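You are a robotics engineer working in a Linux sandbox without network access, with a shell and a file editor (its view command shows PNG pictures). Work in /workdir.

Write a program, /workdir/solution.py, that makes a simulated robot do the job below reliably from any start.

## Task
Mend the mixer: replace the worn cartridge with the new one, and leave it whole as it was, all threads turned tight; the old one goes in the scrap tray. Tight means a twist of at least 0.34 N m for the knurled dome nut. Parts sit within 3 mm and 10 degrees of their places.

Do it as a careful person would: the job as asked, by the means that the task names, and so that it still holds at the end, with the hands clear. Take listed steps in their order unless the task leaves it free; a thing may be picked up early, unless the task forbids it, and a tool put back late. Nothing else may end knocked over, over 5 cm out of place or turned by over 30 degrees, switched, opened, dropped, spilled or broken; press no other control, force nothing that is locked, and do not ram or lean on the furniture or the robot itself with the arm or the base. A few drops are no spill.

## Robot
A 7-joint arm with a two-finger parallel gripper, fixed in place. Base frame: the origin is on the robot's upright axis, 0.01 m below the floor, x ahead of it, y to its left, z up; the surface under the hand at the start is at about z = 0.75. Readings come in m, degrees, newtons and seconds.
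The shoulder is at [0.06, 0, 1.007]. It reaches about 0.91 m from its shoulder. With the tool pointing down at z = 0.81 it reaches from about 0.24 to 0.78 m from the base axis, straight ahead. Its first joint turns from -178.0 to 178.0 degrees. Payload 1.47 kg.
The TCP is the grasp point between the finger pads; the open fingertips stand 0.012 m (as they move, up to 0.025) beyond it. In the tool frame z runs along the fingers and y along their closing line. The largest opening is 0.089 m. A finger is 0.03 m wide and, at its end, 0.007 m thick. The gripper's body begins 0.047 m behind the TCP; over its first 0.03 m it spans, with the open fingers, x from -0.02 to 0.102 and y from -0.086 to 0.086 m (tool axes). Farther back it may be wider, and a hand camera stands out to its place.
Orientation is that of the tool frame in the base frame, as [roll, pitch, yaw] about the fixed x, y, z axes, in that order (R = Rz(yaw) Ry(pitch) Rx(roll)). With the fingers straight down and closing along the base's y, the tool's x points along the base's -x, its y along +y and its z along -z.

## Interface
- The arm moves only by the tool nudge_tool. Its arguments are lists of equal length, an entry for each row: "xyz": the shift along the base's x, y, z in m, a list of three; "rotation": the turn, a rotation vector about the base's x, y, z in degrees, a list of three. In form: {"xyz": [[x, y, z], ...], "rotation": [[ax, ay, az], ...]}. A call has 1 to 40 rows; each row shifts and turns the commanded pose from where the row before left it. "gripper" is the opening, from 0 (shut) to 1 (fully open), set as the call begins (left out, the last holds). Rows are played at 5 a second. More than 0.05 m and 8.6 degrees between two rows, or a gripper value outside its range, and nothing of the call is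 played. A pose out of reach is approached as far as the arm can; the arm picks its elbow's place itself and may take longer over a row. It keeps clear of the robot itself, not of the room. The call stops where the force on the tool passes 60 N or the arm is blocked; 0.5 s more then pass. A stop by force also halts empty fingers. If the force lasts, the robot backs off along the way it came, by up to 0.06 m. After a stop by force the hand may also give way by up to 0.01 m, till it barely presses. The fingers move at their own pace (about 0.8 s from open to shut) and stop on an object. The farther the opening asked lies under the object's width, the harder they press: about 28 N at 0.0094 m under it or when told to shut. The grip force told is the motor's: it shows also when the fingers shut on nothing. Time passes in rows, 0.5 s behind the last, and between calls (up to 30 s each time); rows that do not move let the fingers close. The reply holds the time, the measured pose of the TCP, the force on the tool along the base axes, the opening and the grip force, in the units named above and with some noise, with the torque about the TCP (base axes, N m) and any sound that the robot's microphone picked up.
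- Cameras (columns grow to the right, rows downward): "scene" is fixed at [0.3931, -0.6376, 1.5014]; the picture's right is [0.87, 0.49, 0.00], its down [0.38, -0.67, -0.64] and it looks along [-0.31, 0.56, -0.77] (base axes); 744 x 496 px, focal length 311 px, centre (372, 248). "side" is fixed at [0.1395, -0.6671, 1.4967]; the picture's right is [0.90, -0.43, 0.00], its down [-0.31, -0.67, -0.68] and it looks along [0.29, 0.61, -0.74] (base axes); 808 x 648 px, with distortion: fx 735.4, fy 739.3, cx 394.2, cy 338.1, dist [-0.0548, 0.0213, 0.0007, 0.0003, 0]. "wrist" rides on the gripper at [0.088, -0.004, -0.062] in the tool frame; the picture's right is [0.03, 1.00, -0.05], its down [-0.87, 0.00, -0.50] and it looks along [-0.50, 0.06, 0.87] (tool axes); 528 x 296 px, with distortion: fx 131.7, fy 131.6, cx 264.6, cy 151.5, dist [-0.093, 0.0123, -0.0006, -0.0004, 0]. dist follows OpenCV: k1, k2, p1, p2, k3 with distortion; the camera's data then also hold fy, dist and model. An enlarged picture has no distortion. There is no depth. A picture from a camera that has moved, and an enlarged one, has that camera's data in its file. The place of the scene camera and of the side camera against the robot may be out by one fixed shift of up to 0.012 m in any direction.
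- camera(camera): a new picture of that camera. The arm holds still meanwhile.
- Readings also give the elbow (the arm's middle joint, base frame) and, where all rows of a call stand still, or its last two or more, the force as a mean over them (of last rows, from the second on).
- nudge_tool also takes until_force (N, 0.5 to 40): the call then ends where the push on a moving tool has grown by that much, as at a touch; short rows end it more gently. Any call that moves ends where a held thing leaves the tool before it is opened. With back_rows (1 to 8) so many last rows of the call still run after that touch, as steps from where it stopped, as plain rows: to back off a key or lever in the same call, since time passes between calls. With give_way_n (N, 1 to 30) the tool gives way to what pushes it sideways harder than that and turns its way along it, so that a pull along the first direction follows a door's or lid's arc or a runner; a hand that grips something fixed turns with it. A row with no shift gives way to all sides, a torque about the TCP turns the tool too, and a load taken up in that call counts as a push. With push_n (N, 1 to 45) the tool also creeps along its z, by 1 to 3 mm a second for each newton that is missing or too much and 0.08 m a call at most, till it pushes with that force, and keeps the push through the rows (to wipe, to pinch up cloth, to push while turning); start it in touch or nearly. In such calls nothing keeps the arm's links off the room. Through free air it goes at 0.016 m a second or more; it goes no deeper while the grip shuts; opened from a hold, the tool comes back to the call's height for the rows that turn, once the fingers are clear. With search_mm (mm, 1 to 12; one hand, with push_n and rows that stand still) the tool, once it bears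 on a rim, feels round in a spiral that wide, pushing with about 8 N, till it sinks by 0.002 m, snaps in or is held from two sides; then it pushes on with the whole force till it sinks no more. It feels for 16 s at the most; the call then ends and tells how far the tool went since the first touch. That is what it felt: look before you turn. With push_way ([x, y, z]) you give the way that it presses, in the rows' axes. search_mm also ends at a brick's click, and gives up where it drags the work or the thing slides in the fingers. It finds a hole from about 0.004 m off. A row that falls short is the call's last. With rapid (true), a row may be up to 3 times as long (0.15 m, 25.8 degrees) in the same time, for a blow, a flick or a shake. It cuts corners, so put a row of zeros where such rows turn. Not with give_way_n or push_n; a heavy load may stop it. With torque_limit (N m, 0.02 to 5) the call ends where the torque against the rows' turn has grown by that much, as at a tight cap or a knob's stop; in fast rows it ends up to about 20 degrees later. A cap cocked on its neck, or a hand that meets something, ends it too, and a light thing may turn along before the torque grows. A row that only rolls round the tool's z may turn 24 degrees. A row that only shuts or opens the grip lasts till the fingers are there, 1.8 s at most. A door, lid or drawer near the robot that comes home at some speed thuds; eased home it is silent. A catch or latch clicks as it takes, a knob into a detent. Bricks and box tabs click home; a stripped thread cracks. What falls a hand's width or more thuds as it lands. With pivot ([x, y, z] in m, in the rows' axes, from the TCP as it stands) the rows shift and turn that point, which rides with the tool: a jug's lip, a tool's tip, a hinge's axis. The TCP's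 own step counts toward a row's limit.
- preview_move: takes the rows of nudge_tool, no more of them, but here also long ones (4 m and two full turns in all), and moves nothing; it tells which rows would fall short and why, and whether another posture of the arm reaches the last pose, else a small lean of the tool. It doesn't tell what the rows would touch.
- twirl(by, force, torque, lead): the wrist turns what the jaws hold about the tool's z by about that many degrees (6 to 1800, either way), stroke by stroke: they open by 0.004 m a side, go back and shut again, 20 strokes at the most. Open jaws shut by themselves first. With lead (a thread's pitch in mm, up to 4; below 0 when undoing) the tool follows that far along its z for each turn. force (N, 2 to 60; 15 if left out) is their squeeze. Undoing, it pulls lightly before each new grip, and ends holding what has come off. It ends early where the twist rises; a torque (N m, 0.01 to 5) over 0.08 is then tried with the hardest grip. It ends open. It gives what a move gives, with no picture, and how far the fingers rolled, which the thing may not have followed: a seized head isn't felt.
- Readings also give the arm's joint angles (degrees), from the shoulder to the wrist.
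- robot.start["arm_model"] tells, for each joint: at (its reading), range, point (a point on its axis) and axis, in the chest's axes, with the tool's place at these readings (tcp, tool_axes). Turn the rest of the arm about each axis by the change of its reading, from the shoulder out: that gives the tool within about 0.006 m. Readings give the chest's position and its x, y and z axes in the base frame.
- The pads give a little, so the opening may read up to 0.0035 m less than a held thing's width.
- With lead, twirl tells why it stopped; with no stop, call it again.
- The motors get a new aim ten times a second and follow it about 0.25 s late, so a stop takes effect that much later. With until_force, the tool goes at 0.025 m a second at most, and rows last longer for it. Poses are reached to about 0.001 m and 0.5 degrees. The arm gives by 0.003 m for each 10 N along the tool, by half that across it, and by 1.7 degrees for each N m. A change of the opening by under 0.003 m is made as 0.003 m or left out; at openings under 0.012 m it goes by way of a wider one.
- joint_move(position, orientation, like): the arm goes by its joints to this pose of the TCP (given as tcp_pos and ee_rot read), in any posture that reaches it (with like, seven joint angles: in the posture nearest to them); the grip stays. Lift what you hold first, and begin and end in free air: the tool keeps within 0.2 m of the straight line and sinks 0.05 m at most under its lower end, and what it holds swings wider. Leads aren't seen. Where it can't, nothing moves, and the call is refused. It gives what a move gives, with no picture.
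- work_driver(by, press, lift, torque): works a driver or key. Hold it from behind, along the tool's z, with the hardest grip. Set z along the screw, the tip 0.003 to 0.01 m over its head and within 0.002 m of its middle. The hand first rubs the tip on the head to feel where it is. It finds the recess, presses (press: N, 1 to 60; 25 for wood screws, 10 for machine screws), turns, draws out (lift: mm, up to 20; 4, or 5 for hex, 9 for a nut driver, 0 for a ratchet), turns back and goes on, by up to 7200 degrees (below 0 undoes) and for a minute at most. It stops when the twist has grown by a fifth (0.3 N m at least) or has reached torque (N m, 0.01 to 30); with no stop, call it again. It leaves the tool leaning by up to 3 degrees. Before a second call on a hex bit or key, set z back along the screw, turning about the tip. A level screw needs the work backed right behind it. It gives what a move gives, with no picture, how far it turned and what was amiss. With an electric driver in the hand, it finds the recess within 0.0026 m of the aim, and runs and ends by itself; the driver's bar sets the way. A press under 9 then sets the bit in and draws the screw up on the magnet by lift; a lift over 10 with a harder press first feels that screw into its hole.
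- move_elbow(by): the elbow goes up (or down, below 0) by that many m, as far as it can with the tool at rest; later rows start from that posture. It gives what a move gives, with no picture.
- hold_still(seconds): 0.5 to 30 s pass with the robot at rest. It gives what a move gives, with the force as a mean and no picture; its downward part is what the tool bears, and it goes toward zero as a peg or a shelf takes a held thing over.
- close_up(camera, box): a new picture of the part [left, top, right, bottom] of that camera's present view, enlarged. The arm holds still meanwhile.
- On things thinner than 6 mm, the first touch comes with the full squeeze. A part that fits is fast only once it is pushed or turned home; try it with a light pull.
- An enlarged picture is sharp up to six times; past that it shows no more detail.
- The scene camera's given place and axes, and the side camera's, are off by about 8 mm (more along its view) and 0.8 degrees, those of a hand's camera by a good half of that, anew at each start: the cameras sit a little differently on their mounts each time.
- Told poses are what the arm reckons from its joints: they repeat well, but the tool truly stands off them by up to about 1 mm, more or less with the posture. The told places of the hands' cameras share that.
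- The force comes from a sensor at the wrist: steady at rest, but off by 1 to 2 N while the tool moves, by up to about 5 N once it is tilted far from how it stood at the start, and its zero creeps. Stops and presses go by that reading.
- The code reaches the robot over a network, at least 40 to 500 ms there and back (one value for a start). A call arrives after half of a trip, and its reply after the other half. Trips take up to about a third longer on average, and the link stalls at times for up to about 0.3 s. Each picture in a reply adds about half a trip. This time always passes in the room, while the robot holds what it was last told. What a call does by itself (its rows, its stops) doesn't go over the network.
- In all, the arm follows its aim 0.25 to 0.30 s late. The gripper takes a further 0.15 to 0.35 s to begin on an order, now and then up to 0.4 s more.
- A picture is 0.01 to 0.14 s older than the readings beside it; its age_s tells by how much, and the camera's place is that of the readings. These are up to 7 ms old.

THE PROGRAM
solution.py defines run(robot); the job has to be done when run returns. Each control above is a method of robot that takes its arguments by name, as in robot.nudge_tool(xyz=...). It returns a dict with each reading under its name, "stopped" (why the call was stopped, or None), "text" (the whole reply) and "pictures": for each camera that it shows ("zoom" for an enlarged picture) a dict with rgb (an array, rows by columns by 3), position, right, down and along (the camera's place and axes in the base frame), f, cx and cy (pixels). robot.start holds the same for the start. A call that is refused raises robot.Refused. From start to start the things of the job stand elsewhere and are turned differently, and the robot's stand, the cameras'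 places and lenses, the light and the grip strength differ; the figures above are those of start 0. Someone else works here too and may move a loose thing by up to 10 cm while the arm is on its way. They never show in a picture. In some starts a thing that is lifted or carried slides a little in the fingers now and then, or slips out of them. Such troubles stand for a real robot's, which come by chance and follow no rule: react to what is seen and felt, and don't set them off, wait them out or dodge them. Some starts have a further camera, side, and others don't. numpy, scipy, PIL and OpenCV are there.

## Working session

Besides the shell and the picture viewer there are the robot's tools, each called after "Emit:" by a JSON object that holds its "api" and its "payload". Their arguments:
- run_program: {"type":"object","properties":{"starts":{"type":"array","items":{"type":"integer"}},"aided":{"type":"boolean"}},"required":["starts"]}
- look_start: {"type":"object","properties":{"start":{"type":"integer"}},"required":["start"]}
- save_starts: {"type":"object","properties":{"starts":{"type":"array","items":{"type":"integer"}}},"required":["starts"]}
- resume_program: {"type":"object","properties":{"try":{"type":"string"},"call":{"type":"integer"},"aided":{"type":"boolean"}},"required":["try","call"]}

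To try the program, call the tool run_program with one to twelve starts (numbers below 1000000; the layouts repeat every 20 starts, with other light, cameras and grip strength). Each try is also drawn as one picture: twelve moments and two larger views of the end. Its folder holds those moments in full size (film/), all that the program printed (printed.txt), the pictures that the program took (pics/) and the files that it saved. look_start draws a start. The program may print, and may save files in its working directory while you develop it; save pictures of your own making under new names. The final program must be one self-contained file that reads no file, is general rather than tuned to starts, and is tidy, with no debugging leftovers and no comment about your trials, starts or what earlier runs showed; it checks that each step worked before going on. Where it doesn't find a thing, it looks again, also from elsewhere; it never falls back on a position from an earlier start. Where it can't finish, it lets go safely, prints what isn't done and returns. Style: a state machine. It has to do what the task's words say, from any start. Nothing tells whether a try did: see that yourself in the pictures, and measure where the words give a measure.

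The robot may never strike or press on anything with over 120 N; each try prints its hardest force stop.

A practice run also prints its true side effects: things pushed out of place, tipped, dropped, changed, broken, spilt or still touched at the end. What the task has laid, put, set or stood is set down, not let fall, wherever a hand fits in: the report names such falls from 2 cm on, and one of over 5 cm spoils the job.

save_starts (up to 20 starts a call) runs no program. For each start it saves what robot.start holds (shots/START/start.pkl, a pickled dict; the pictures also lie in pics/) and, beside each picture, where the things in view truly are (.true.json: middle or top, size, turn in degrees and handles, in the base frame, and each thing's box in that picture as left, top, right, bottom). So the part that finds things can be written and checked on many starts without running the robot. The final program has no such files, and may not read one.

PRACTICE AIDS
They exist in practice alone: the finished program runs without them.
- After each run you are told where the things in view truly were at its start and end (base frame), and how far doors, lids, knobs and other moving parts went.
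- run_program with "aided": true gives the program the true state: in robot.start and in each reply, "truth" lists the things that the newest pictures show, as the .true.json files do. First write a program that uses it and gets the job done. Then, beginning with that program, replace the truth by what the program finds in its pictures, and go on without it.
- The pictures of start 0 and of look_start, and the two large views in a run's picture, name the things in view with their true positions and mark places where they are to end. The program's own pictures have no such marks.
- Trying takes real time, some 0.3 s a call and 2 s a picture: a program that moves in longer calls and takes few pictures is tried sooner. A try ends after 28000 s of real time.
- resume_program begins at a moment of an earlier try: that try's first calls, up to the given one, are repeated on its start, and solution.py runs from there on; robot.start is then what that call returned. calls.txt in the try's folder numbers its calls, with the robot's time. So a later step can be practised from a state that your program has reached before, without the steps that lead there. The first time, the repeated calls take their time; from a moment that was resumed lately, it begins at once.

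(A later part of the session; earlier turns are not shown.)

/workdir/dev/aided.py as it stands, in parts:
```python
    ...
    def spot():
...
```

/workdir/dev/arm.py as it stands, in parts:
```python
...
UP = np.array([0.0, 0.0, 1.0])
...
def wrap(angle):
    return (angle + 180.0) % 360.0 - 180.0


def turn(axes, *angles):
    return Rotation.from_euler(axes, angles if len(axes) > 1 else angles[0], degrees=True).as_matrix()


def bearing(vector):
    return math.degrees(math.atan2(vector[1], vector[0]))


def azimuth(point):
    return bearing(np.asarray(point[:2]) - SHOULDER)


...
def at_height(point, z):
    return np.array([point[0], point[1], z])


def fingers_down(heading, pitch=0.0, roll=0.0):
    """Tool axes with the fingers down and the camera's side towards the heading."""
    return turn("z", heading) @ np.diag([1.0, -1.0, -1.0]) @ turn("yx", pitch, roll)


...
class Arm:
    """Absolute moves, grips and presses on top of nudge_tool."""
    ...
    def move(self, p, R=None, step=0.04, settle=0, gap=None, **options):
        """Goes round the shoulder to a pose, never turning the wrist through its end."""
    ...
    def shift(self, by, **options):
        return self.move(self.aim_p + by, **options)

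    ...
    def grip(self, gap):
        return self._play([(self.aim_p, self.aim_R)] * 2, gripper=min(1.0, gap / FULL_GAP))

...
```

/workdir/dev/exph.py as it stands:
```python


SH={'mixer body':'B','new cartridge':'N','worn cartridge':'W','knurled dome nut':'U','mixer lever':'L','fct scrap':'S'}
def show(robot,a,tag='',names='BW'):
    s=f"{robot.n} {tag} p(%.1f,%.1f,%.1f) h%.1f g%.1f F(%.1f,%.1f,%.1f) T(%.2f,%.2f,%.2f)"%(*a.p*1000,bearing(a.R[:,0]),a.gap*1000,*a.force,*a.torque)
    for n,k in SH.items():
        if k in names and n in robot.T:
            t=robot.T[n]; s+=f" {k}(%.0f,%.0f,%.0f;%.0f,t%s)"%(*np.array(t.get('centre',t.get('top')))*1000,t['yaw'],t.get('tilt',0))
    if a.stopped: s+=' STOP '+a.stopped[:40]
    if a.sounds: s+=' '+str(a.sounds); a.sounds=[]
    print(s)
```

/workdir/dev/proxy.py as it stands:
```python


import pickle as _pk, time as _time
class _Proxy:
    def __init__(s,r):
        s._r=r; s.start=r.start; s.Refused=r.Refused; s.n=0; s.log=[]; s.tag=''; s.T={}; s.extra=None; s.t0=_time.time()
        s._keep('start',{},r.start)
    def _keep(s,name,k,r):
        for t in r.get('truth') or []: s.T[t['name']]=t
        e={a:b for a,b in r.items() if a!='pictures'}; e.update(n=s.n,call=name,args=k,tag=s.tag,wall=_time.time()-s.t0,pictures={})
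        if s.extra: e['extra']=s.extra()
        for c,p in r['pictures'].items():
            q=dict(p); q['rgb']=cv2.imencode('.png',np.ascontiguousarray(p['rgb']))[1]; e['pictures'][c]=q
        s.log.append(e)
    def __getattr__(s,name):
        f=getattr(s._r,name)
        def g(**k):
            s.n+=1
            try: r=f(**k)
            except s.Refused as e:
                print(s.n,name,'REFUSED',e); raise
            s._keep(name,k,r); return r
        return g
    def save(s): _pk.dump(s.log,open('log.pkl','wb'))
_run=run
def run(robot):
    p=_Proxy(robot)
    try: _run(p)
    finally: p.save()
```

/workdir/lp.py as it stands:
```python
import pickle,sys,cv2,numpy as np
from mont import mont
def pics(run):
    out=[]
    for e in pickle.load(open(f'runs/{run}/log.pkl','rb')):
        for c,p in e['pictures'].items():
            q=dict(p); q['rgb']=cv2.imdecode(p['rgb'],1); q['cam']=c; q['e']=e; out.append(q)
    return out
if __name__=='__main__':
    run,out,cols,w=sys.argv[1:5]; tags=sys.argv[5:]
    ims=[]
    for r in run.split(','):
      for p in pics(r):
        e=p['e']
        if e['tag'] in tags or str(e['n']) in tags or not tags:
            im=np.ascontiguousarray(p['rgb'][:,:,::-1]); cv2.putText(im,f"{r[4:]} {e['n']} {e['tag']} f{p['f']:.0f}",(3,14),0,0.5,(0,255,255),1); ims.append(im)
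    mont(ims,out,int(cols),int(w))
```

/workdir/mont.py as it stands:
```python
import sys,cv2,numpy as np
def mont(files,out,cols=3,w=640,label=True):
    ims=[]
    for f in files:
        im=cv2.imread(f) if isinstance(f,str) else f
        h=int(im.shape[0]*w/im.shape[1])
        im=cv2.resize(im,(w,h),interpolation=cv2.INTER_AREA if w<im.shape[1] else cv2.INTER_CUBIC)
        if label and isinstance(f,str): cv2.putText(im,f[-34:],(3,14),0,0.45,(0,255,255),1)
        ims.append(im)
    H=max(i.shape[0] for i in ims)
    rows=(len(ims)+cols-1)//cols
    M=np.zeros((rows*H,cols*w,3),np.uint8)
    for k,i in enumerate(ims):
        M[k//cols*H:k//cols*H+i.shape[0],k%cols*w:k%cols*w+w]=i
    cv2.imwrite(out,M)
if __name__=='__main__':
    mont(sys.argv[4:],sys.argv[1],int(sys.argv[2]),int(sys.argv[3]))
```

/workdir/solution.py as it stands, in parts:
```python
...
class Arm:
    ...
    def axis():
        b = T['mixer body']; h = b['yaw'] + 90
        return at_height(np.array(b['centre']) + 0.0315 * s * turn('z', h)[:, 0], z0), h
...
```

View /workdir/v/a.png

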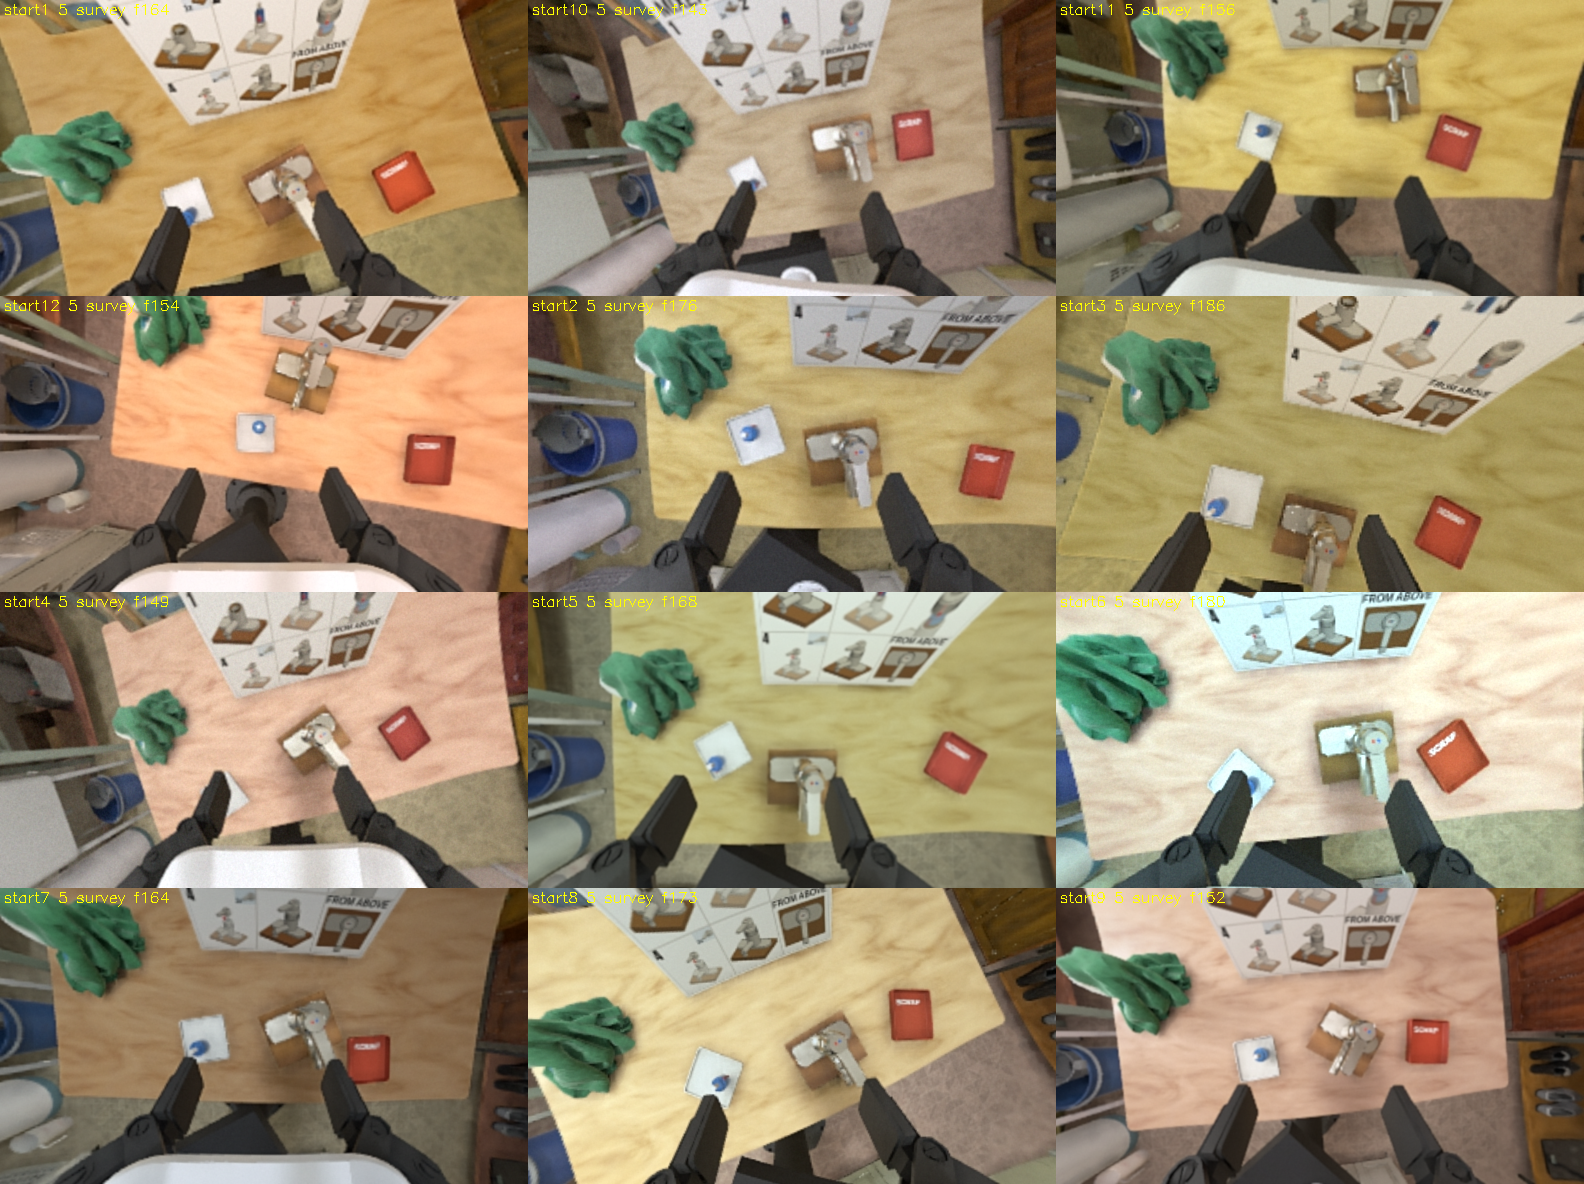

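```bash
cd /workdir && cat > dev/view.py <<'E'


class View:
    """An enlarged picture of the hand's camera and the place that it was taken from."""

    def __init__(self, picture, fix):
        self.picture = picture
        self.rgb = picture["rgb"].astype(np.float32)
        self.f = picture["f"]
        self.centre = np.array([picture["cx"], picture["cy"]])
        self.mount(fix)

    def mount(self, fix):
        """Corrects the told place by a shift and a turn in the camera's own axes."""
        told = np.column_stack([self.picture[key] for key in ("right", "down", "along")])
        self.eye = self.picture["position"] + told @ fix[:3]
        self.axes = told @ Rotation.from_rotvec(fix[3:]).as_matrix()

    def project(self, points):
        q = (points - self.eye) @ self.axes
        return self.f * q[..., :2] / np.maximum(q[..., 2:], 1e-3) + self.centre

    def plan(self, middle, half, cell):
        """The level plane through a point as seen from above: its places and their colours."""
        steps = np.arange(-half, half + cell / 2, cell)
        places = middle + np.stack(np.meshgrid(steps, steps, [0.0], indexing="ij"), -1)[:, :, 0]
        pixels = self.project(places).astype(np.float32)
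        blur = 0.4 * cell * self.f / abs(self.eye[2] - middle[2])
        return places, cv2.remap(cv2.GaussianBlur(self.rgb, (0, 0), blur), pixels, None, cv2.INTER_LINEAR,
                                 borderValue=(np.nan,) * 3)


def tints(rgb):
    """How red and how blue each pixel is, whatever its brightness."""
    red, green, blue = np.moveaxis(np.log(rgb + 12.0), -1, 0)
    return red - green, blue - red


def find_dots(view, middle, half, cell):
    """Pairs of a red and a blue dot on a level plane, the clearest first: (clearness, [red, blue])."""
    places, colours = view.plan(middle, half, cell)
    spots = []
    for tint in tints(colours):
        ring = [ndimage.shift(tint, DOT_SPACING * 0.55 / cell * turn("z", a)[:2, 0], order=1, cval=np.nan)
                for a in range(0, 360, 45)]
        spots.append(np.nan_to_num(cv2.GaussianBlur(tint - np.max(ring, 0), (0, 0), 0.0006 / cell)))
    pairs = []
    peaks = [np.argwhere((spot == ndimage.maximum_filter(spot, round(0.006 / cell))) & (spot > 0.08)) for spot in spots]
    for pair in itertools.product(*peaks):
        if 0.7 < np.linalg.norm(pair[0] - pair[1]) * cell / DOT_SPACING < 1.45:
            dots = []
            for peak, tint in zip(pair, tints(colours)):
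                near = np.linalg.norm(places - places[tuple(peak)], axis=-1) < 0.5 * DOT_SPACING
                weight = np.clip((tint[near] - tint[tuple(peak)]) / (tint[tuple(peak)] - np.nanpercentile(tint[near], 30)) + 0.7, 0, 0.4)
                dots.append(np.average(places[near], 0, np.nan_to_num(weight)))
            pairs.append((min(spot[tuple(peak)] for spot, peak in zip(spots, pair)), np.array(dots)))
    return sorted(pairs, key=lambda pair: -pair[0])


def calibrate(views, sightings):
    """The camera's fix and the dots' places that make all the sightings agree, and the misfit left."""
    pixels = [view.project(dots) for view, dots in zip(views, sightings)]

    def misfit(x):
        errors = [x[:3] / 0.005, x[3:6] / 0.008]
        for view, seen in zip(views, pixels):
            view.mount(x[:6])
            dots = x[6:].reshape(2, 3)
            errors.append((view.project(dots) - seen).ravel() / view.f * np.linalg.norm(view.eye - dots[0]) / 0.0002)
        return np.concatenate(errors)

    result = optimize.least_squares(misfit, np.r_[np.zeros(6), np.mean(sightings, 0).ravel()], x_scale=0.001)
    return result.x[:6], result.x[6:].reshape(2, 3), 0.0002 * np.abs(result.fun[6:]).max()
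E
cat > lib.py <<'E'
import itertools,glob,pickle,os
DOT_SPACING=0.008
for f in ('arm','view','shape'):
    if os.path.exists(f'/workdir/dev/{f}.py'): exec(compile(open(f'/workdir/dev/{f}.py').read(),f,'exec'))
from lp import pics
from mont import mont
np.set_printoptions(suppress=True,linewidth=200,precision=2)
def truths(run):
    T={}; out={}
    for e in pickle.load(open(f'runs/{run}/log.pkl','rb')):
        for t in e.get('truth') or []: T[t['name']]=dict(t,n=e['n'])
        out[e['n']]=dict(T)
    return out
RUNS=[f'015_start{i}' for i in range(1,13)]
E
cat > t_cal.py <<'E'
from lib import *
cal={}
for run in RUNS:
    P=pics(run); TT=truths(run); L=pickle.load(open(f'runs/{run}/log.pkl','rb'))
    T=TT[20]; s=T['mixer body']['size'][0]/.165; z0=T['mixer body']['foot_top_z'][0]; c=np.array(T['knurled dome nut']['centre']); cap=at_height(c,z0+.145*s)
    V=[View(p,np.zeros(6)) for p in P if p['e']['tag']=='calib']
    D=[find_dots(v,cap,0.025,0.00025) for v in V]
    fix,dots,m=calibrate([v for v,d in zip(V,D) if d],[d[0][1] for d in D if d])
    e=[e for e in L if e['tag']=='touch'][-2]; zt=e['tcp_pos'][2]-0.0244
    dz=zt-dots[:,2].mean(); V[0].mount(np.zeros(6)); fix[:3]+=V[0].axes.T@UP*dz; dots[:,2]+=dz
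    h=bearing(dots[0]-dots[1])-90; off=turn('z',-h)@(dots.mean(0)-c)
    print(run[4:],np.array([d[0][0] if d else 0 for d in D]),'fix',fix[:3]*1000,np.degrees(fix[3:]),'m%.2f'%(m*1000),'dz%.1f'%(dz*1000),'off',off[:2]*1000,'yaw%.1f'%wrap(h-90-T['mixer lever']['yaw']),'s%.3f'%s,'sp%.2f'%(np.linalg.norm(dots[0]-dots[1])*1000/s),'H%.1f'%((zt-z0)*1000/s))
    cal[run]=dict(fix=fix,dots=dots,s=s,z0=z0,h=h,zt=zt)
    for p in P:
        if p['e']['tag']=='tile' and p['cam']=='zoom':
            v=View(p,np.zeros(6)); print('      tile',[(round(float(q),2),round(1000*np.linalg.norm(d.mean(0)[:2]-c[:2]))) for q,d in find_dots(v,at_height(v.eye,0.89),0.25,0.0008)[:4]],end='')
    print()
pickle.dump(cal,open('cal.pkl','wb'))
E
time python3 t_cal.py
```

```text
start1 [0.76 0.7  0.74 0.75 0.76 0.66 0.74] fix [ 2.04 -4.27 -1.37] [ 0.12 -0.01 -0.11] m0.25 dz-1.3 off [2.   0.29] yaw0.3 s1.067 sp7.77 H142.6
      tile []      tile [(0.54, 5)]
start2 [0.77 0.72 0.69 0.71 0.77 0.5  0.76] fix [ 5.82 -0.58  5.57] [-0.05 -0.26  0.09] m0.19 dz-4.8 off [1.   0.44] yaw0.4 s1.048 sp7.76 H141.8
      tile [(0.12, 173)]      tile [(0.54, 5), (0.14, 172)]
start3 [0.92 0.87 0.89 0.88 0.9  0.74 0.82] fix [ 0.21 -2.77 -1.65] [-0.32  0.13  0.25] m0.34 dz0.4 off [ 1.5  -0.03] yaw0.2 s1.000 sp7.76 H141.8
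      tile []      tile [(0.76, 9)]
start4 [0.96 0.83 0.97 0.94 0.94 0.86 0.89] fix [ 1.4   4.79 -9.09] [0.42 0.29 0.05] m0.37 dz8.7 off [2.26 0.38] yaw-0.2 s1.018 sp7.73 H142.7
      tile [(0.59, 11)]      tile [(0.59, 11)]
start5 [0.77 0.66 0.65 0.7  0.77 0.61 0.72] fix [ 7.34  3.32 -1.4 ] [ 0.3  -0.31  0.16] m0.14 dz3.5 off [2.05 0.59] yaw0.0 s1.012 sp7.80 H142.7
      tile []      tile [(0.43, 8)]
start6 [0.73 0.57 0.68 0.72 0.74 0.69 0.71] fix [-1.19  2.25 -2.43] [0.25 0.71 0.29] m0.11 dz3.1 off [3.01 1.22] yaw0.3 s1.067 sp7.76 H143.1
      tile [(0.55, 4)]      tile [(0.54, 4)]
start7 [0.94 0.85 0.93 0.92 0.95 0.8  0.94] fix [-2.26 -0.12 -8.54] [ 0.37 -0.56 -0.1 ] m0.19 dz7.6 off [ 2.05 -0.51] yaw0.5 s1.097 sp7.75 H143.1
      tile [(0.66, 3)]      tile [(0.63, 3)]
start8 [0.78 0.73 0.77 0.8  0.81 0.72 0.79] fix [-2.57 -3.15 -0.65] [ 0.09 -0.21  0.13] m0.20 dz-1.1 off [2.37 0.75] yaw-0.1 s0.970 sp7.76 H143.2
      tile [(0.57, 2), (0.1, 164)]      tile [(0.57, 2), (0.11, 191)]
start9 [0.83 0.82 0.69 0.86 0.83 0.58 0.82] fix [ 2.06 -5.61  4.1 ] [-0.05 -0.02  0.35] m0.20 dz-6.6 off [2.3  0.06] yaw0.2 s1.048 sp7.76 H142.4
      tile [(0.55, 4)]      tile [(0.55, 4)]
start10 [0.79 0.75 0.75 0.8  0.78 0.74 0.74] fix [ 2.26 -4.64 -2.79] [-0.06 -0.15 -0.13] m0.12 dz-0.8 off [1.33 0.41] yaw0.5 s1.091 sp7.74 H142.4
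      tile [(0.48, 4)]      tile []
start11 [0.86 0.79 0.81 0.88 0.89 0.69 0.86] fix [2.07 1.85 2.68] [-0.16  0.35 -0.15] m0.09 dz-1.5 off [2.43 1.52] yaw0.3 s1.012 sp7.77 H143.7
      tile [(0.59, 9)]      tile []
start12 [0.74 0.68 0.74 0.75 0.78 0.61 0.7 ] fix [ 4.85  1.46 -2.45] [-0.28 -0.51 -0.19] m0.25 dz1.9 off [2.52 0.89] yaw-0.0 s1.012 sp7.73 H144.4
      tile [(0.53, 8)]      tile []
real	0m7.182s
user	0m6.980s
sys	0m0.363s
```

```bash
cd /workdir
python3 lv.py 015_start5 0 400 only | cut -c1-60 | grep came | awk '{printf "%s:%s ",$1,$2}'; cat > dev/exph2.py <<'E'

def setup(robot):
    a=Arm(robot); w=robot.camera(camera='wrist')['pictures']['wrist']
    robot.extra = lambda: dict(aim_p=a.aim_p, aim_R=a.aim_R, p=a.p, R=a.R, gap=a.gap)
    cR = a.R.T @ np.array([w['right'], w['down'], w['along']]).T; cp = a.R.T @ (w['position'] - a.p)
    def zoom(P, rad, tag):
        robot.tag = tag
        q = cR.T @ (a.R.T @ (P - a.p) - cp); h = rad / np.linalg.norm(q) * np.linalg.norm(q) ** 2 / q[2] ** 2
        x = q[:2] / q[2] + h * np.array([[-1, 0], [1, 0], [0, -1], [0, 1]]); r2 = (x * x).sum(1)[:, None]
        px = x * (1 + w['dist'][0] * r2 + w['dist'][1] * r2 * r2) * w['f'] + [w['cx'], w['cy']]
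        lo = np.maximum(px.min(0), 0); hi = np.minimum(px.max(0), [528, 296])
        robot.close_up(camera='wrist', box=[int(lo[0]), int(lo[1]), int(hi[0]), int(hi[1])])
    return a,zoom
E
cat > dev/e8.py <<'E'

def run(robot):
    a,zoom=setup(robot); T=robot.T; robot.camera(camera='scene'); z0=T['mixer body']['foot_top_z'][0]; hi=z0+0.22
    def C(n): robot.camera(camera='wrist'); return np.array(T[n]['centre'])
    def looks(n,tag):
        c=C(n)
        for dh,pitch,h,back in((0,20,.2,.07),(0,0,.09,0),(70,0,.09,0),(0,15,.09,.06)):
            a.move(at_height(c,z0+h)-back*turn('z',azimuth(c)+dh)[:,0],fingers_down(azimuth(c)+dh,pitch),settle=2,gap=1); zoom(c,.13 if h>.1 else .065,tag)
        show(robot,a,tag,SH[n])
    def tumble(n,h,g,tipz,gap,roll=0,p0=-28,p1=62):
        R=fingers_down(h,p0); p=g+R[:,2]*((g[2]-z0-tipz)/-R[2,2]-0.023)
        a.move(at_height(a.p,z0+.1)); a.move(p-0.07*R[:,2],R,gap=gap,settle=2); a.move(p,R,step=.005,until_force=8); show(robot,a,'at',SH[n])
        a.grip(0); a.shift(0.05*UP,step=.015); q=at_height(a.p,z0+.08); a.move(q,fingers_down(azimuth(q),p1,roll),settle=2); show(robot,a,'turned',SH[n]); print(a.joints)
        a.shift(-0.07*UP,step=.004,until_force=4); show(robot,a,'down',SH[n]); robot.camera(camera='scene'); a.grip(gap); a.shift(-0.05*a.R[:,2],step=.01); a.move(at_height(a.p,z0+.15))
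    n='knurled dome nut'; c=np.array(T[n]['centre']); a.move(at_height(a.p,hi)); a.move(at_height(c,hi),fingers_down(azimuth(c)))
    c=C(n); tumble(n,azimuth(c),at_height(c,z0+.012),.009,.07); looks(n,'nut_side')
    c=C(n); tumble(n,azimuth(c),c,.012,.07); looks(n,'nut_over')
    n='mixer lever'; c=np.array(T[n]['centre']); a.move(at_height(a.p,hi)); a.move(at_height(c,hi),fingers_down(azimuth(c))); c=C(n); h=T[n]['yaw']+90
    tumble(n,h,at_height(c+.032*turn('z',h)[:,0],z0+.012),.009,.06); looks(n,'lever_1')
E
cat dev/arm.py dev/exph.py dev/exph2.py dev/e8.py dev/proxy.py > solution.py
```

```text
3:survey 5:survey 6:tile 7:tile 9:survey 11:calib 12:mixer_wid 14:calib 16:calib 18:calib 20:calib 22:calib 24:calib 25:mixer 35:lever_han 48:lever_han 54:nut_on 55:board 79:loosened 102:nut_hand0 106:nut_hand1 112:worn_in 113:board 117:worn_hand 136:scrap 138:worn_hand 142:worn_tray 145:empty 146:board 149:new_wide 151:new_top 153:new 158:new_hand0 162:new_hand1 179:new_in 180:board 183:nut_wide 185:nut 190:nut_hand2 193:nut_hand3 220:tighten 261:nut_on2 262:board 265:lever_wid 267:lever 272:lever_han 276:lever_han 291:end 
```

Emit:
{"api": "resume_program", "payload": {"try": "015_start5", "call": 147, "aided": true}}

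```text
start 5: the program ran to its end; ended at 334 s after 69 calls; force stops 0; side effects: none; picture: runs/016_start5/film.png
truly, at the start (base frame, m): mixer body middle [0.427, 0.122, 0.79], turned -61.0 degrees; new cartridge middle [0.366, 0.319, 0.782], turned -49.0 degrees; knurled dome nut middle [0.455, 0.137, 0.846], turned -109.0 degrees; mixer lever middle [0.427, 0.122, 0.88], turned -61.0 degrees; fct scrap top [0.668, -0.223, 0.749], turned -90.0 degrees
truly, at the end (base frame, m): mixer body middle [0.426, 0.121, 0.79], turned -60.0 degrees; new cartridge middle [0.366, 0.319, 0.782], turned -49.0 degrees; knurled dome nut middle [0.567, -0.116, 0.77], turned -104.0 degrees; mixer lever middle [0.589, 0.046, 0.762], turned -84.0 degrees; worn cartridge middle [0.668, -0.223, 0.782], turned -110.0 degrees; fct scrap top [0.668, -0.223, 0.749], turned -90.0 degrees; mixer leaflet middle [0.763, 0.2, 0.87], turned -59.0 degrees; scrap tray middle [0.668, -0.223, 0.756], turned -90.0 degrees; white spares tray middle [0.394, 0.326, 0.75], turned -31.0 degrees
8 at p(528.8,-40.7,794.0) h-4.9 g69.8 F(-0.1,-0.2,0.8) T(0.01,-0.06,-0.02) U(528,-87,760;-90,t0) STOP stopped in row 13: the force on the tool
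11 turned p(528.9,-40.6,825.3) h-4.9 g0.0 F(0.4,-0.2,1.2) T(0.01,0.07,0.00) U(543,-82,760;-75,t0)
[  9.7  34.  -15.3 157.5  -2.7 -72.6   9.2]
12 down p(528.8,-40.1,769.4) h-4.9 g0.0 F(0.1,-0.3,1.8) T(0.03,0.11,0.04) U(543,-82,760;-75,t0) STOP stopped in row 17: the force on the tool
25 nut_side p(482.7,-101.5,834.8) h-13.4 g88.9 F(0.2,-0.1,0.2) T(0.04,0.00,0.00) U(541,-115,760;-69,t0)
29 at p(550.0,-117.5,777.0) h-13.6 g69.8 F(-0.3,-0.3,0.3) T(0.04,-0.05,-0.02) U(541,-115,760;-69,t0)
32 turned p(549.0,-117.6,824.8) h-13.4 g50.7 F(0.5,-0.2,0.0) T(0.03,0.08,0.01) U(566,-122,815;-104,t90)
[ 30.5  47.  -47.1 151.3  -9.  -70.   35.2]
33 down p(549.1,-117.4,779.5) h-13.4 g50.7 F(0.3,-0.2,1.1) T(0.03,0.08,0.02) U(566,-121,770;-104,t90) STOP stopped in row 14: the force on the tool
46 nut_over p(508.7,-103.4,835.5) h-12.9 g88.9 F(0.1,-0.1,0.2) T(0.05,0.03,0.01) U(567,-116,770;-104,t90)
52 at p(603.3,47.9,773.8) h18.8 g59.7 F(0.0,-0.2,0.4) T(0.05,-0.04,-0.02) L(564,35,762;-71,t0)
55 turned p(601.9,48.2,824.9) h5.5 g41.3 F(0.5,-0.1,1.5) T(0.01,0.06,0.02) L(599,48,786;-85,t63)
[ 32.7  39.9 -30.7 144.3  -7.2 -62.6  21.5]
56 down p(602.1,47.1,778.2) h5.5 g41.3 F(0.6,-0.3,-0.4) T(0.02,0.06,0.06) L(583,45,758;-85,t18) STOP stopped in row 14: the force on the tool
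69 lever_1 p(529.5,41.8,836.6) h4.6 g88.9 F(0.1,-0.1,0.3) T(0.01,0.01,-0.01) L(589,46,762;-84,t0)
```

```bash
cd /workdir && python3 lv.py 016_start5 0 70 | grep -v came= | cut -c1-170 | sed -n '1,10p;28,40p'; python3 lp.py 016_start5 v/a.png 4 400 nut_side nut_over 13 34 57
```

```text
0   p(454.1,136.3,952.0) y30 g88.9 F(0,-0,0.4) T-0.01 B(426,121,790;-60,t0) N(366,319,782;-49,t0) U(510,-39,760;-94,t0) L(562,23,762;-59,t0) S(668,-223,749;-90,t0)
3   d(0,0,13;0) p(453.4,136.6,964.9) y30 g88.9 F(0,-0,0.5) T0.00 
4   d(56,-175,0;-35) p(510.1,-38.7,965.5) y-5 g88.9 F(0,0,0.2) T0.00 
6   d(0,0,-120;0) p(510.4,-38.0,846.2) y-5 g88.9 F(-0,-0,0.5) T-0.01 
7  grip=0.79 d(42,-4,-9;0) p(551.8,-41.7,836.4) y-5 g69.8 F(-0,-0,0.5) T-0.02 
8  unti=8 d(-33,3,-62;0) p(528.8,-40.7,794.0) y-5 g69.8 F(-0,-0,0.8) T-0.02 STOP:stopped in row 13: the force on the tool c U(528,-87,760;-90,t0) L(561,24,760;-59,t7)
9  grip=0.0 d(0,0,0;0) p(533.1,-34.8,802.1) y-4 g0.0 F(-0,2,10.8) T-0.01 U(533,-54,774;-73,t48) L(563,24,762;-57,t0)
10   d(0,0,50;0) p(529.0,-40.4,835.7) y-5 g0.0 F(-0,-0,0.5) T-0.03 STOP:stopped in row 4: the held thing left the  U(543,-82,760;-75,t0)
11   d(0,0,-11;-0) p(528.9,-40.6,825.3) y-5 g0.0 F(0,-0,1.2) T0.00 
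12  unti=4 d(0,0,-70;0) p(528.8,-40.1,769.4) y-5 g0.0 F(0,-0,1.8) T0.04 STOP:stopped in row 17: the force on the tool c 
39 nut_side grip=1.0 d(-8,7,50;1) p(498.8,-101.0,945.3) y-13 g88.9 F(0,-0,-0.0) T0.01 
41 nut_over grip=1.0 d(68,-16,-110;0) p(567.1,-116.2,834.5) y-13 g88.9 F(0,-0,0.1) T0.00 
43 nut_over grip=1.0 d(0,0,0;70) p(566.7,-116.4,834.7) y57 g88.9 F(0,-0,0.2) T-0.01 
45 nut_over grip=1.0 d(-58,13,0;-70) p(508.7,-103.4,835.5) y-13 g88.9 F(0,-0,0.2) T0.01 
47 nut_over  d(0,-1,130;0) p(508.6,-103.6,964.4) y-13 g88.9 F(0,-0,0.2) T0.00 
48 nut_over  d(55,138,0;17) p(564.0,35.0,963.7) y4 g88.9 F(-0,-0,0.4) T-0.01 
50 nut_over  d(0,0,-120;0) p(563.9,35.5,844.8) y4 g88.9 F(-0,-1,0.1) T-0.02 
51 nut_over grip=0.68 d(70,24,-9;15) p(633.8,58.6,835.3) y19 g59.7 F(-0,-0,0.6) T-0.03 
52 nut_over unti=8 d(-31,-11,-62;0) p(603.3,47.9,773.8) y19 g59.7 F(0,-0,0.4) T-0.02 
53 nut_over grip=0.0 d(0,0,0;0) p(603.1,48.2,773.6) y19 g41.3 F(-0,0,0.4) T0.00 
54 nut_over  d(0,0,50;0) p(602.3,48.0,823.4) y19 g41.3 F(-0,-0,-0.8) T0.00 L(564,35,812;-71,t0)
55 nut_over  d(-1,-0,1;-14) p(601.9,48.2,824.9) y6 g41.3 F(0,-0,1.5) T0.02 L(599,48,786;-85,t63)
56 nut_over unti=4 d(0,0,-70;0) p(602.1,47.1,778.2) y6 g41.3 F(1,-0,-0.4) T0.06 STOP:stopped in row 14: the force on the tool c L(583,45,758;-85,t18)
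```

View /workdir/v/a.png

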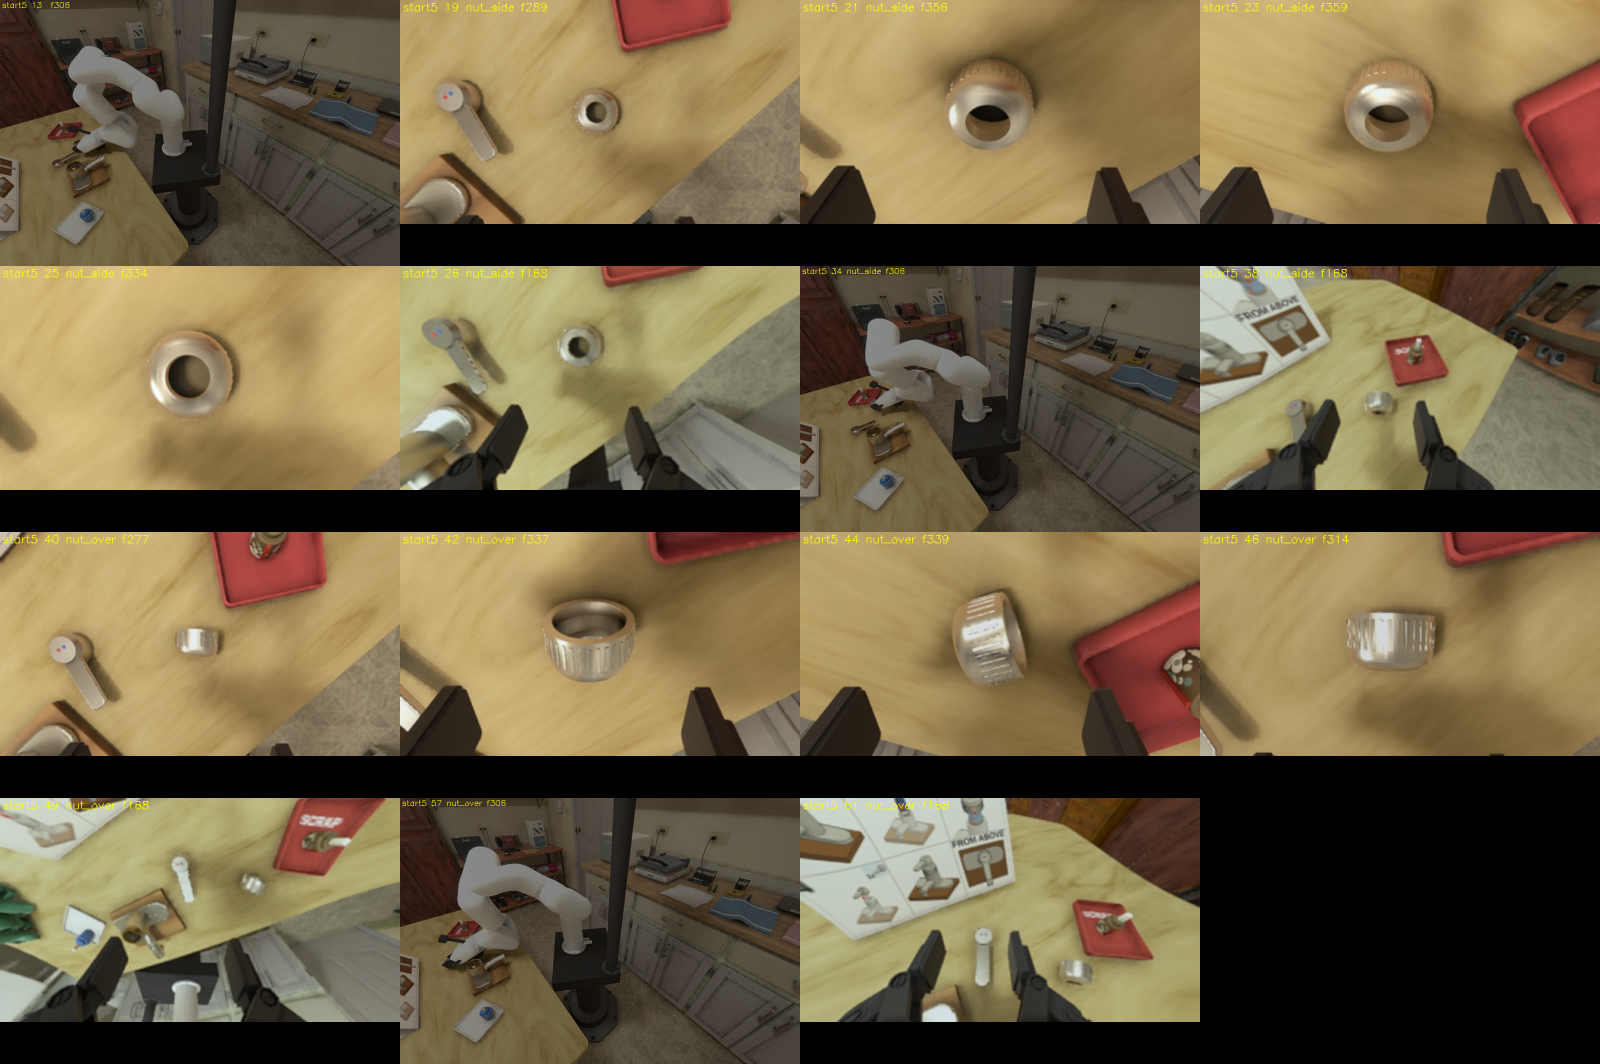

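```bash
cd /workdir
wc -l runs/016_start5/calls.txt; tail -2 runs/016_start5/calls.txt; python3 - <<'E'
s=open('/workdir/dev/e8.py').read()
s=s[:s.index("    n='knurled dome nut'; c=")]
s+='''    def over(n):
        c=np.array(T[n]['centre']); a.move(at_height(a.p,hi)); a.move(at_height(c,hi),fingers_down(azimuth(c))); return C(n)
    n='knurled dome nut'; c=over(n); tumble(n,azimuth(c),c,.012,.07); looks(n,'nut_over')
    n='mixer lever'; c=over(n); h=T[n]['yaw']+90; g=at_height(c+.032*turn('z',h)[:,0],z0+.026)
    a.move(g+.05*UP,fingers_down(h),gap=.06); a.move(g,step=.01,until_force=8); a.grip(0); a.shift(.07*UP); a.move(a.p+[0,-.04,0],fingers_down(h,0,-65),settle=2); a.shift(-.07*UP,step=.004,until_force=4); show(robot,a,'rolled','L'); robot.camera(camera='scene')
    a.shift(.015*UP); a.grip(.05); a.shift(-.05*a.R[:,2]); a.move(at_height(a.p,z0+.15)); looks(n,'lever_side')
    for n in ('new cartridge','worn cartridge'):
        c=over(n); tumble(n,azimuth(c),at_height(c,z0+.03),.02,.055,p0=-20,p1=45); looks(n,n[:4]+'_side')
'''
open('/workdir/dev/e9.py','w').write(s)
E
cat dev/arm.py dev/exph.py dev/exph2.py dev/e9.py dev/proxy.py > solution.py
```

```text
216 runs/016_start5/calls.txt
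215 333.4 s nudge_tool
216 333.5 s close_up
```

Emit:
{"api": "resume_program", "payload": {"try": "016_start5", "call": 216, "aided": true}}

```text
start 5: the program ran to its end; ended at 475 s after 94 calls; force stops 0; side effects: none; picture: runs/017_start5/film.png
truly, at the start (base frame, m): mixer body middle [0.427, 0.122, 0.79], turned -61.0 degrees; new cartridge middle [0.366, 0.319, 0.782], turned -49.0 degrees; knurled dome nut middle [0.455, 0.137, 0.846], turned -109.0 degrees; mixer lever middle [0.427, 0.122, 0.88], turned -61.0 degrees; fct scrap top [0.668, -0.223, 0.749], turned -90.0 degrees
truly, at the end (base frame, m): 
8 at p(570.6,-117.4,777.0) h-13.0 g69.8 F(0.0,-0.4,0.3) T(0.06,-0.02,-0.05) U(567,-116,770;-104,t90)
11 turned p(569.2,-117.0,824.7) h-12.2 g50.7 F(0.5,-0.1,0.5) T(0.00,0.05,-0.02) U(576,-119,821;-149,t180)
[ 30.1  47.6 -47.4 147.6 -10.6 -67.3  36.1]
12 down p(570.1,-116.5,768.4) h-12.6 g50.7 F(0.3,-0.3,1.1) T(0.04,0.05,0.00) U(577,-118,765;-149,t180) STOP stopped in row 17: the force on the tool
25 nut_over p(517.4,-105.6,835.2) h-12.7 g88.9 F(0.0,0.0,0.3) T(-0.03,0.01,-0.02) U(577,-118,765;-149,t180)
34 rolled p(619.6,8.4,787.7) h5.9 g41.0 F(-0.2,-0.1,0.5) T(0.10,0.01,0.02) L(589,46,762;-84,t0) STOP stopped in row 16: the force on the tool
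48 lever_side p(528.2,40.6,834.9) h4.9 g88.9 F(0.1,-0.1,0.3) T(-0.01,0.05,-0.01) L(589,46,762;-84,t0)
54 at p(367.8,321.8,786.7) h46.3 g55.0 F(0.1,0.0,0.2) T(0.01,0.00,-0.01) N(366,319,782;-49,t0)
57 turned p(367.8,321.9,825.0) h46.2 g34.3 F(0.2,-0.1,0.6) T(0.00,0.04,0.02) N(366,319,782;-49,t0)
[ 54.9  12.5  -9.2 163.2  -2.4 -40.4   3. ]
58 down p(368.4,322.3,784.2) h46.2 g34.3 F(0.2,0.0,0.5) T(0.02,0.01,0.03) N(366,319,782;-49,t0) STOP stopped in row 13: the force on the tool
71 new _side p(324.0,275.3,834.3) h46.5 g88.9 F(0.0,-0.1,0.3) T(0.00,0.01,-0.01) N(366,319,782;-49,t0)
77 at p(679.9,-227.8,838.3) h-19.8 g55.0 F(0.0,-0.2,0.5) T(0.03,-0.01,-0.01) W(668,-223,782;-110,t0) STOP out of reach, approached as far as the a
80 turned p(677.6,-227.4,825.5) h-20.4 g0.0 F(0.4,-0.2,1.0) T(0.03,0.04,0.01) W(668,-223,782;-110,t0)
[-20.5  34.4   0.5 119.3   0.6 -18.6  -0.5]
81 down p(677.9,-227.3,817.1) h-20.4 g0.0 F(0.5,-0.4,0.5) T(0.05,0.07,0.01) W(668,-223,782;-110,t0) STOP stopped in row 4: the force on the tool 
94 worn_side p(611.5,-202.2,835.2) h-20.3 g88.9 F(0.1,-0.3,0.4) T(0.06,0.00,0.00) W(668,-223,782;-110,t0)
```

```bash
cd /workdir && python3 - <<'E'
from lib import *
ims=[]
for p in pics('017_start5'):
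    if p['cam']=='zoom':
        im=np.ascontiguousarray(p['rgb'][:,:,::-1]); cv2.putText(im,f"{p['e']['n']} {p['e']['tag']}",(3,14),0,0.5,(0,255,255),1); ims.append(im)
mont(ims[-16:],'v/a.png',4,440)
E
```

```text
(no output)
```

View /workdir/v/a.png

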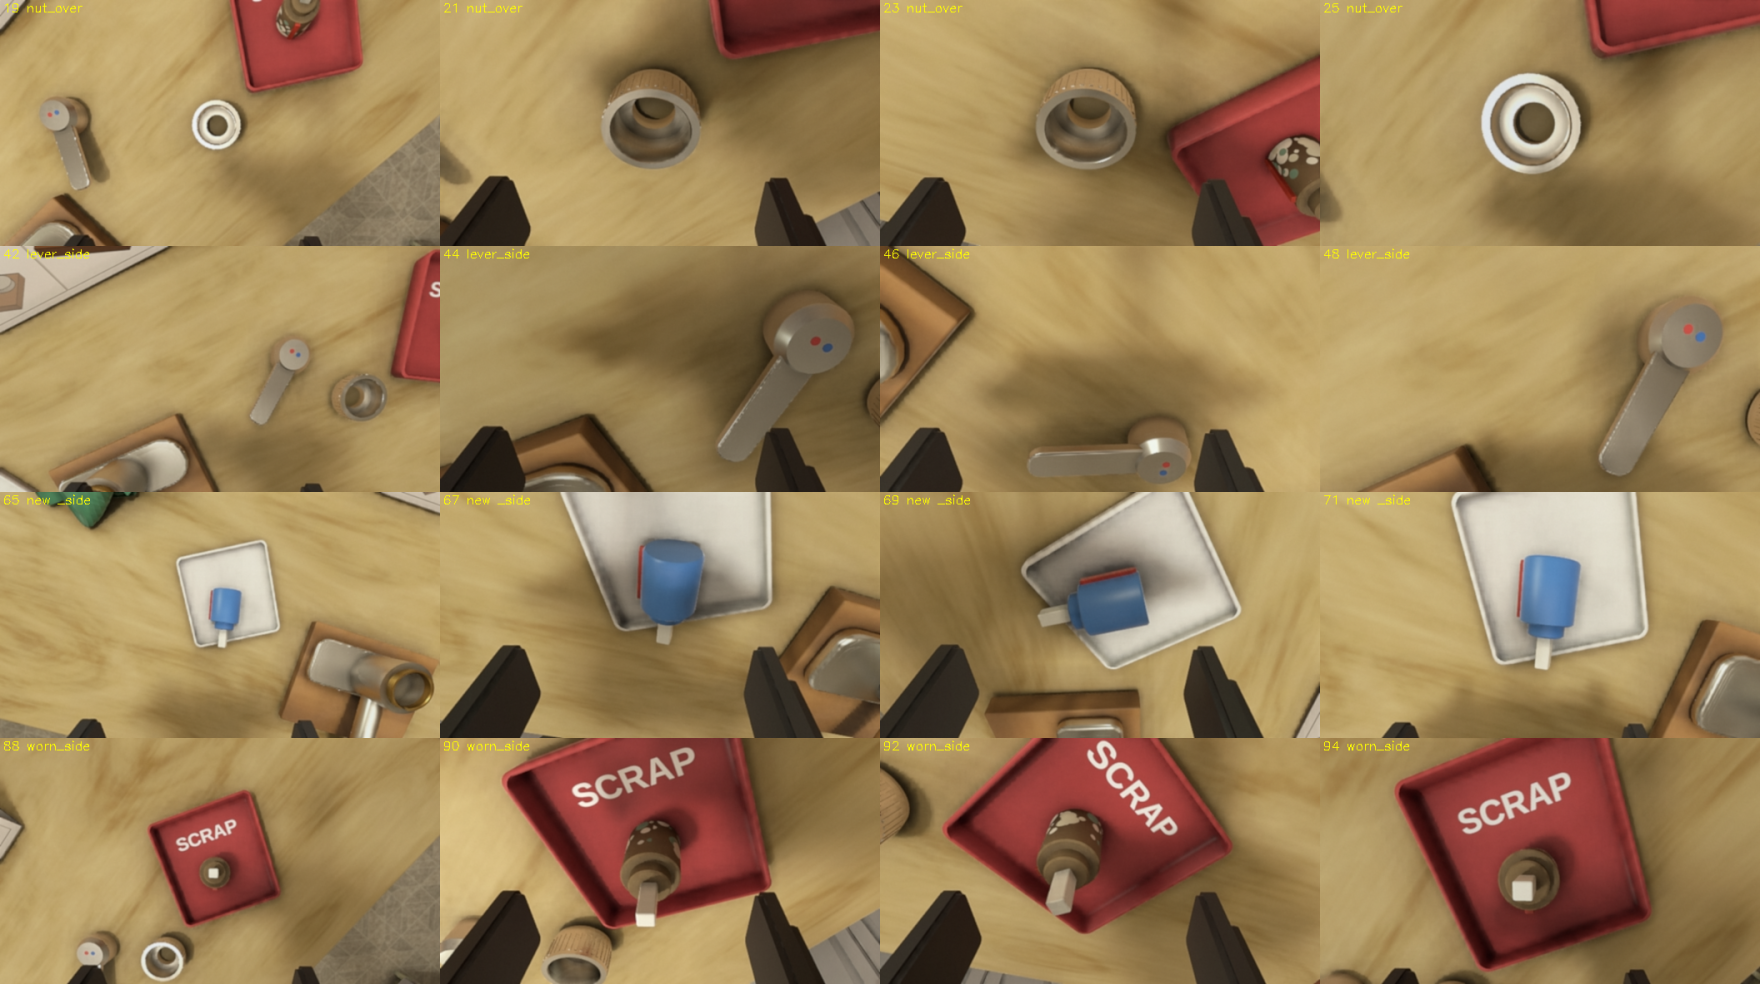

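```bash
cd /workdir
cat > t_plan.py <<'E'
from lib import *
cal=pickle.load(open('cal.pkl','rb'))
def planimg(v,c,h,s,z,half,cell):
    st=np.arange(-half,half+cell/2,cell); X,Y=np.meshgrid(-st,-st,indexing='ij')
    P=c+s*0.001*np.stack([X,Y,0*X+z],-1)@turn('z',h).T
    im=cv2.remap(v.picture['rgb'][:,:,::-1],v.project(P).astype(np.float32),None,cv2.INTER_CUBIC); g=10 if half<60 else 20
    for k in range(-int(half//g)*g,int(half)+1,g):
        i=int(round((half-k)/cell))
        for j in range(-int(half//g)*g,int(half)+1,g): cv2.drawMarker(im,(i,int(round((half-j)/cell))),(255,0,255),0,5)
        cv2.putText(im,str(k),(0,i),0,.35,(255,0,0)); cv2.putText(im,str(k),(i-8,10),0,.35,(255,0,0))
    return im
if __name__=='__main__':
  ims=[]
  for run in ('015_start8','015_start7'):
    C=cal[run]; s=np.linalg.norm(C['dots'][0]-C['dots'][1])/.008; h=C['h']; c=C['dots'].mean(0)-turn('z',h)@[.0021*s,0,.1472*s]
    P=pics(run); V={p['e']['n']:View(p,C['fix']) for p in P if p['cam']=='zoom'}
    ims+=[planimg(V[12],c,h,s,14,110,.42),planimg(V[25],c,h,s,14,110,.42),planimg(V[12],c,h,s,147.2,110,.42)]
  mont(ims,'v/a.png',3,524)
E
python3 t_plan.py; python3 - <<'E'
import json,glob,numpy as np
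for i in (0,8,7):
    T={t['name']:t for f in glob.glob(f'/workdir/shots/{i}/pics/*.true.json') for t in (lambda d:d if isinstance(d,list) else d.get('things',d.get('truth')))(json.load(open(f)))}
    s=T['mixer body']['size'][0]/.165*.97
    print({n:np.round(np.array(t['size'])*1000/(s if 'tray' not in n else 1),1).tolist() for n,t in T.items() if 'size' in t})
E
```

```text
{'mixer body': [170.1, 155.7, 92.8], 'new cartridge': [35.1, 37.1, 68.0], 'knurled dome nut': [52.6, 52.6, 32.0], 'mixer lever': [42.3, 107.2, 36.1], 'fct scrap': [121.6, 134.0], 'white spares tray': [117.0, 117.0, 13.0], 'mixer leaflet': [418.6, 191.8, 264.9]}
{'mixer body': [170.1, 155.2, 93.6], 'new cartridge': [35.1, 37.2, 68.0], 'knurled dome nut': [52.1, 52.1, 31.9], 'mixer lever': [42.5, 107.4, 36.1], 'fct scrap': [114.8, 134.0], 'white spares tray': [117.0, 117.0, 11.0], 'mixer leaflet': [417.8, 191.4, 263.7]}
{'mixer body': [170.1, 155.1, 93.0], 'new cartridge': [34.8, 37.6, 67.7], 'knurled dome nut': [51.7, 51.7, 32.0], 'mixer lever': [42.3, 107.1, 35.7], 'fct scrap': [104.3, 116.5], 'white spares tray': [115.0, 115.0, 12.0]}
```

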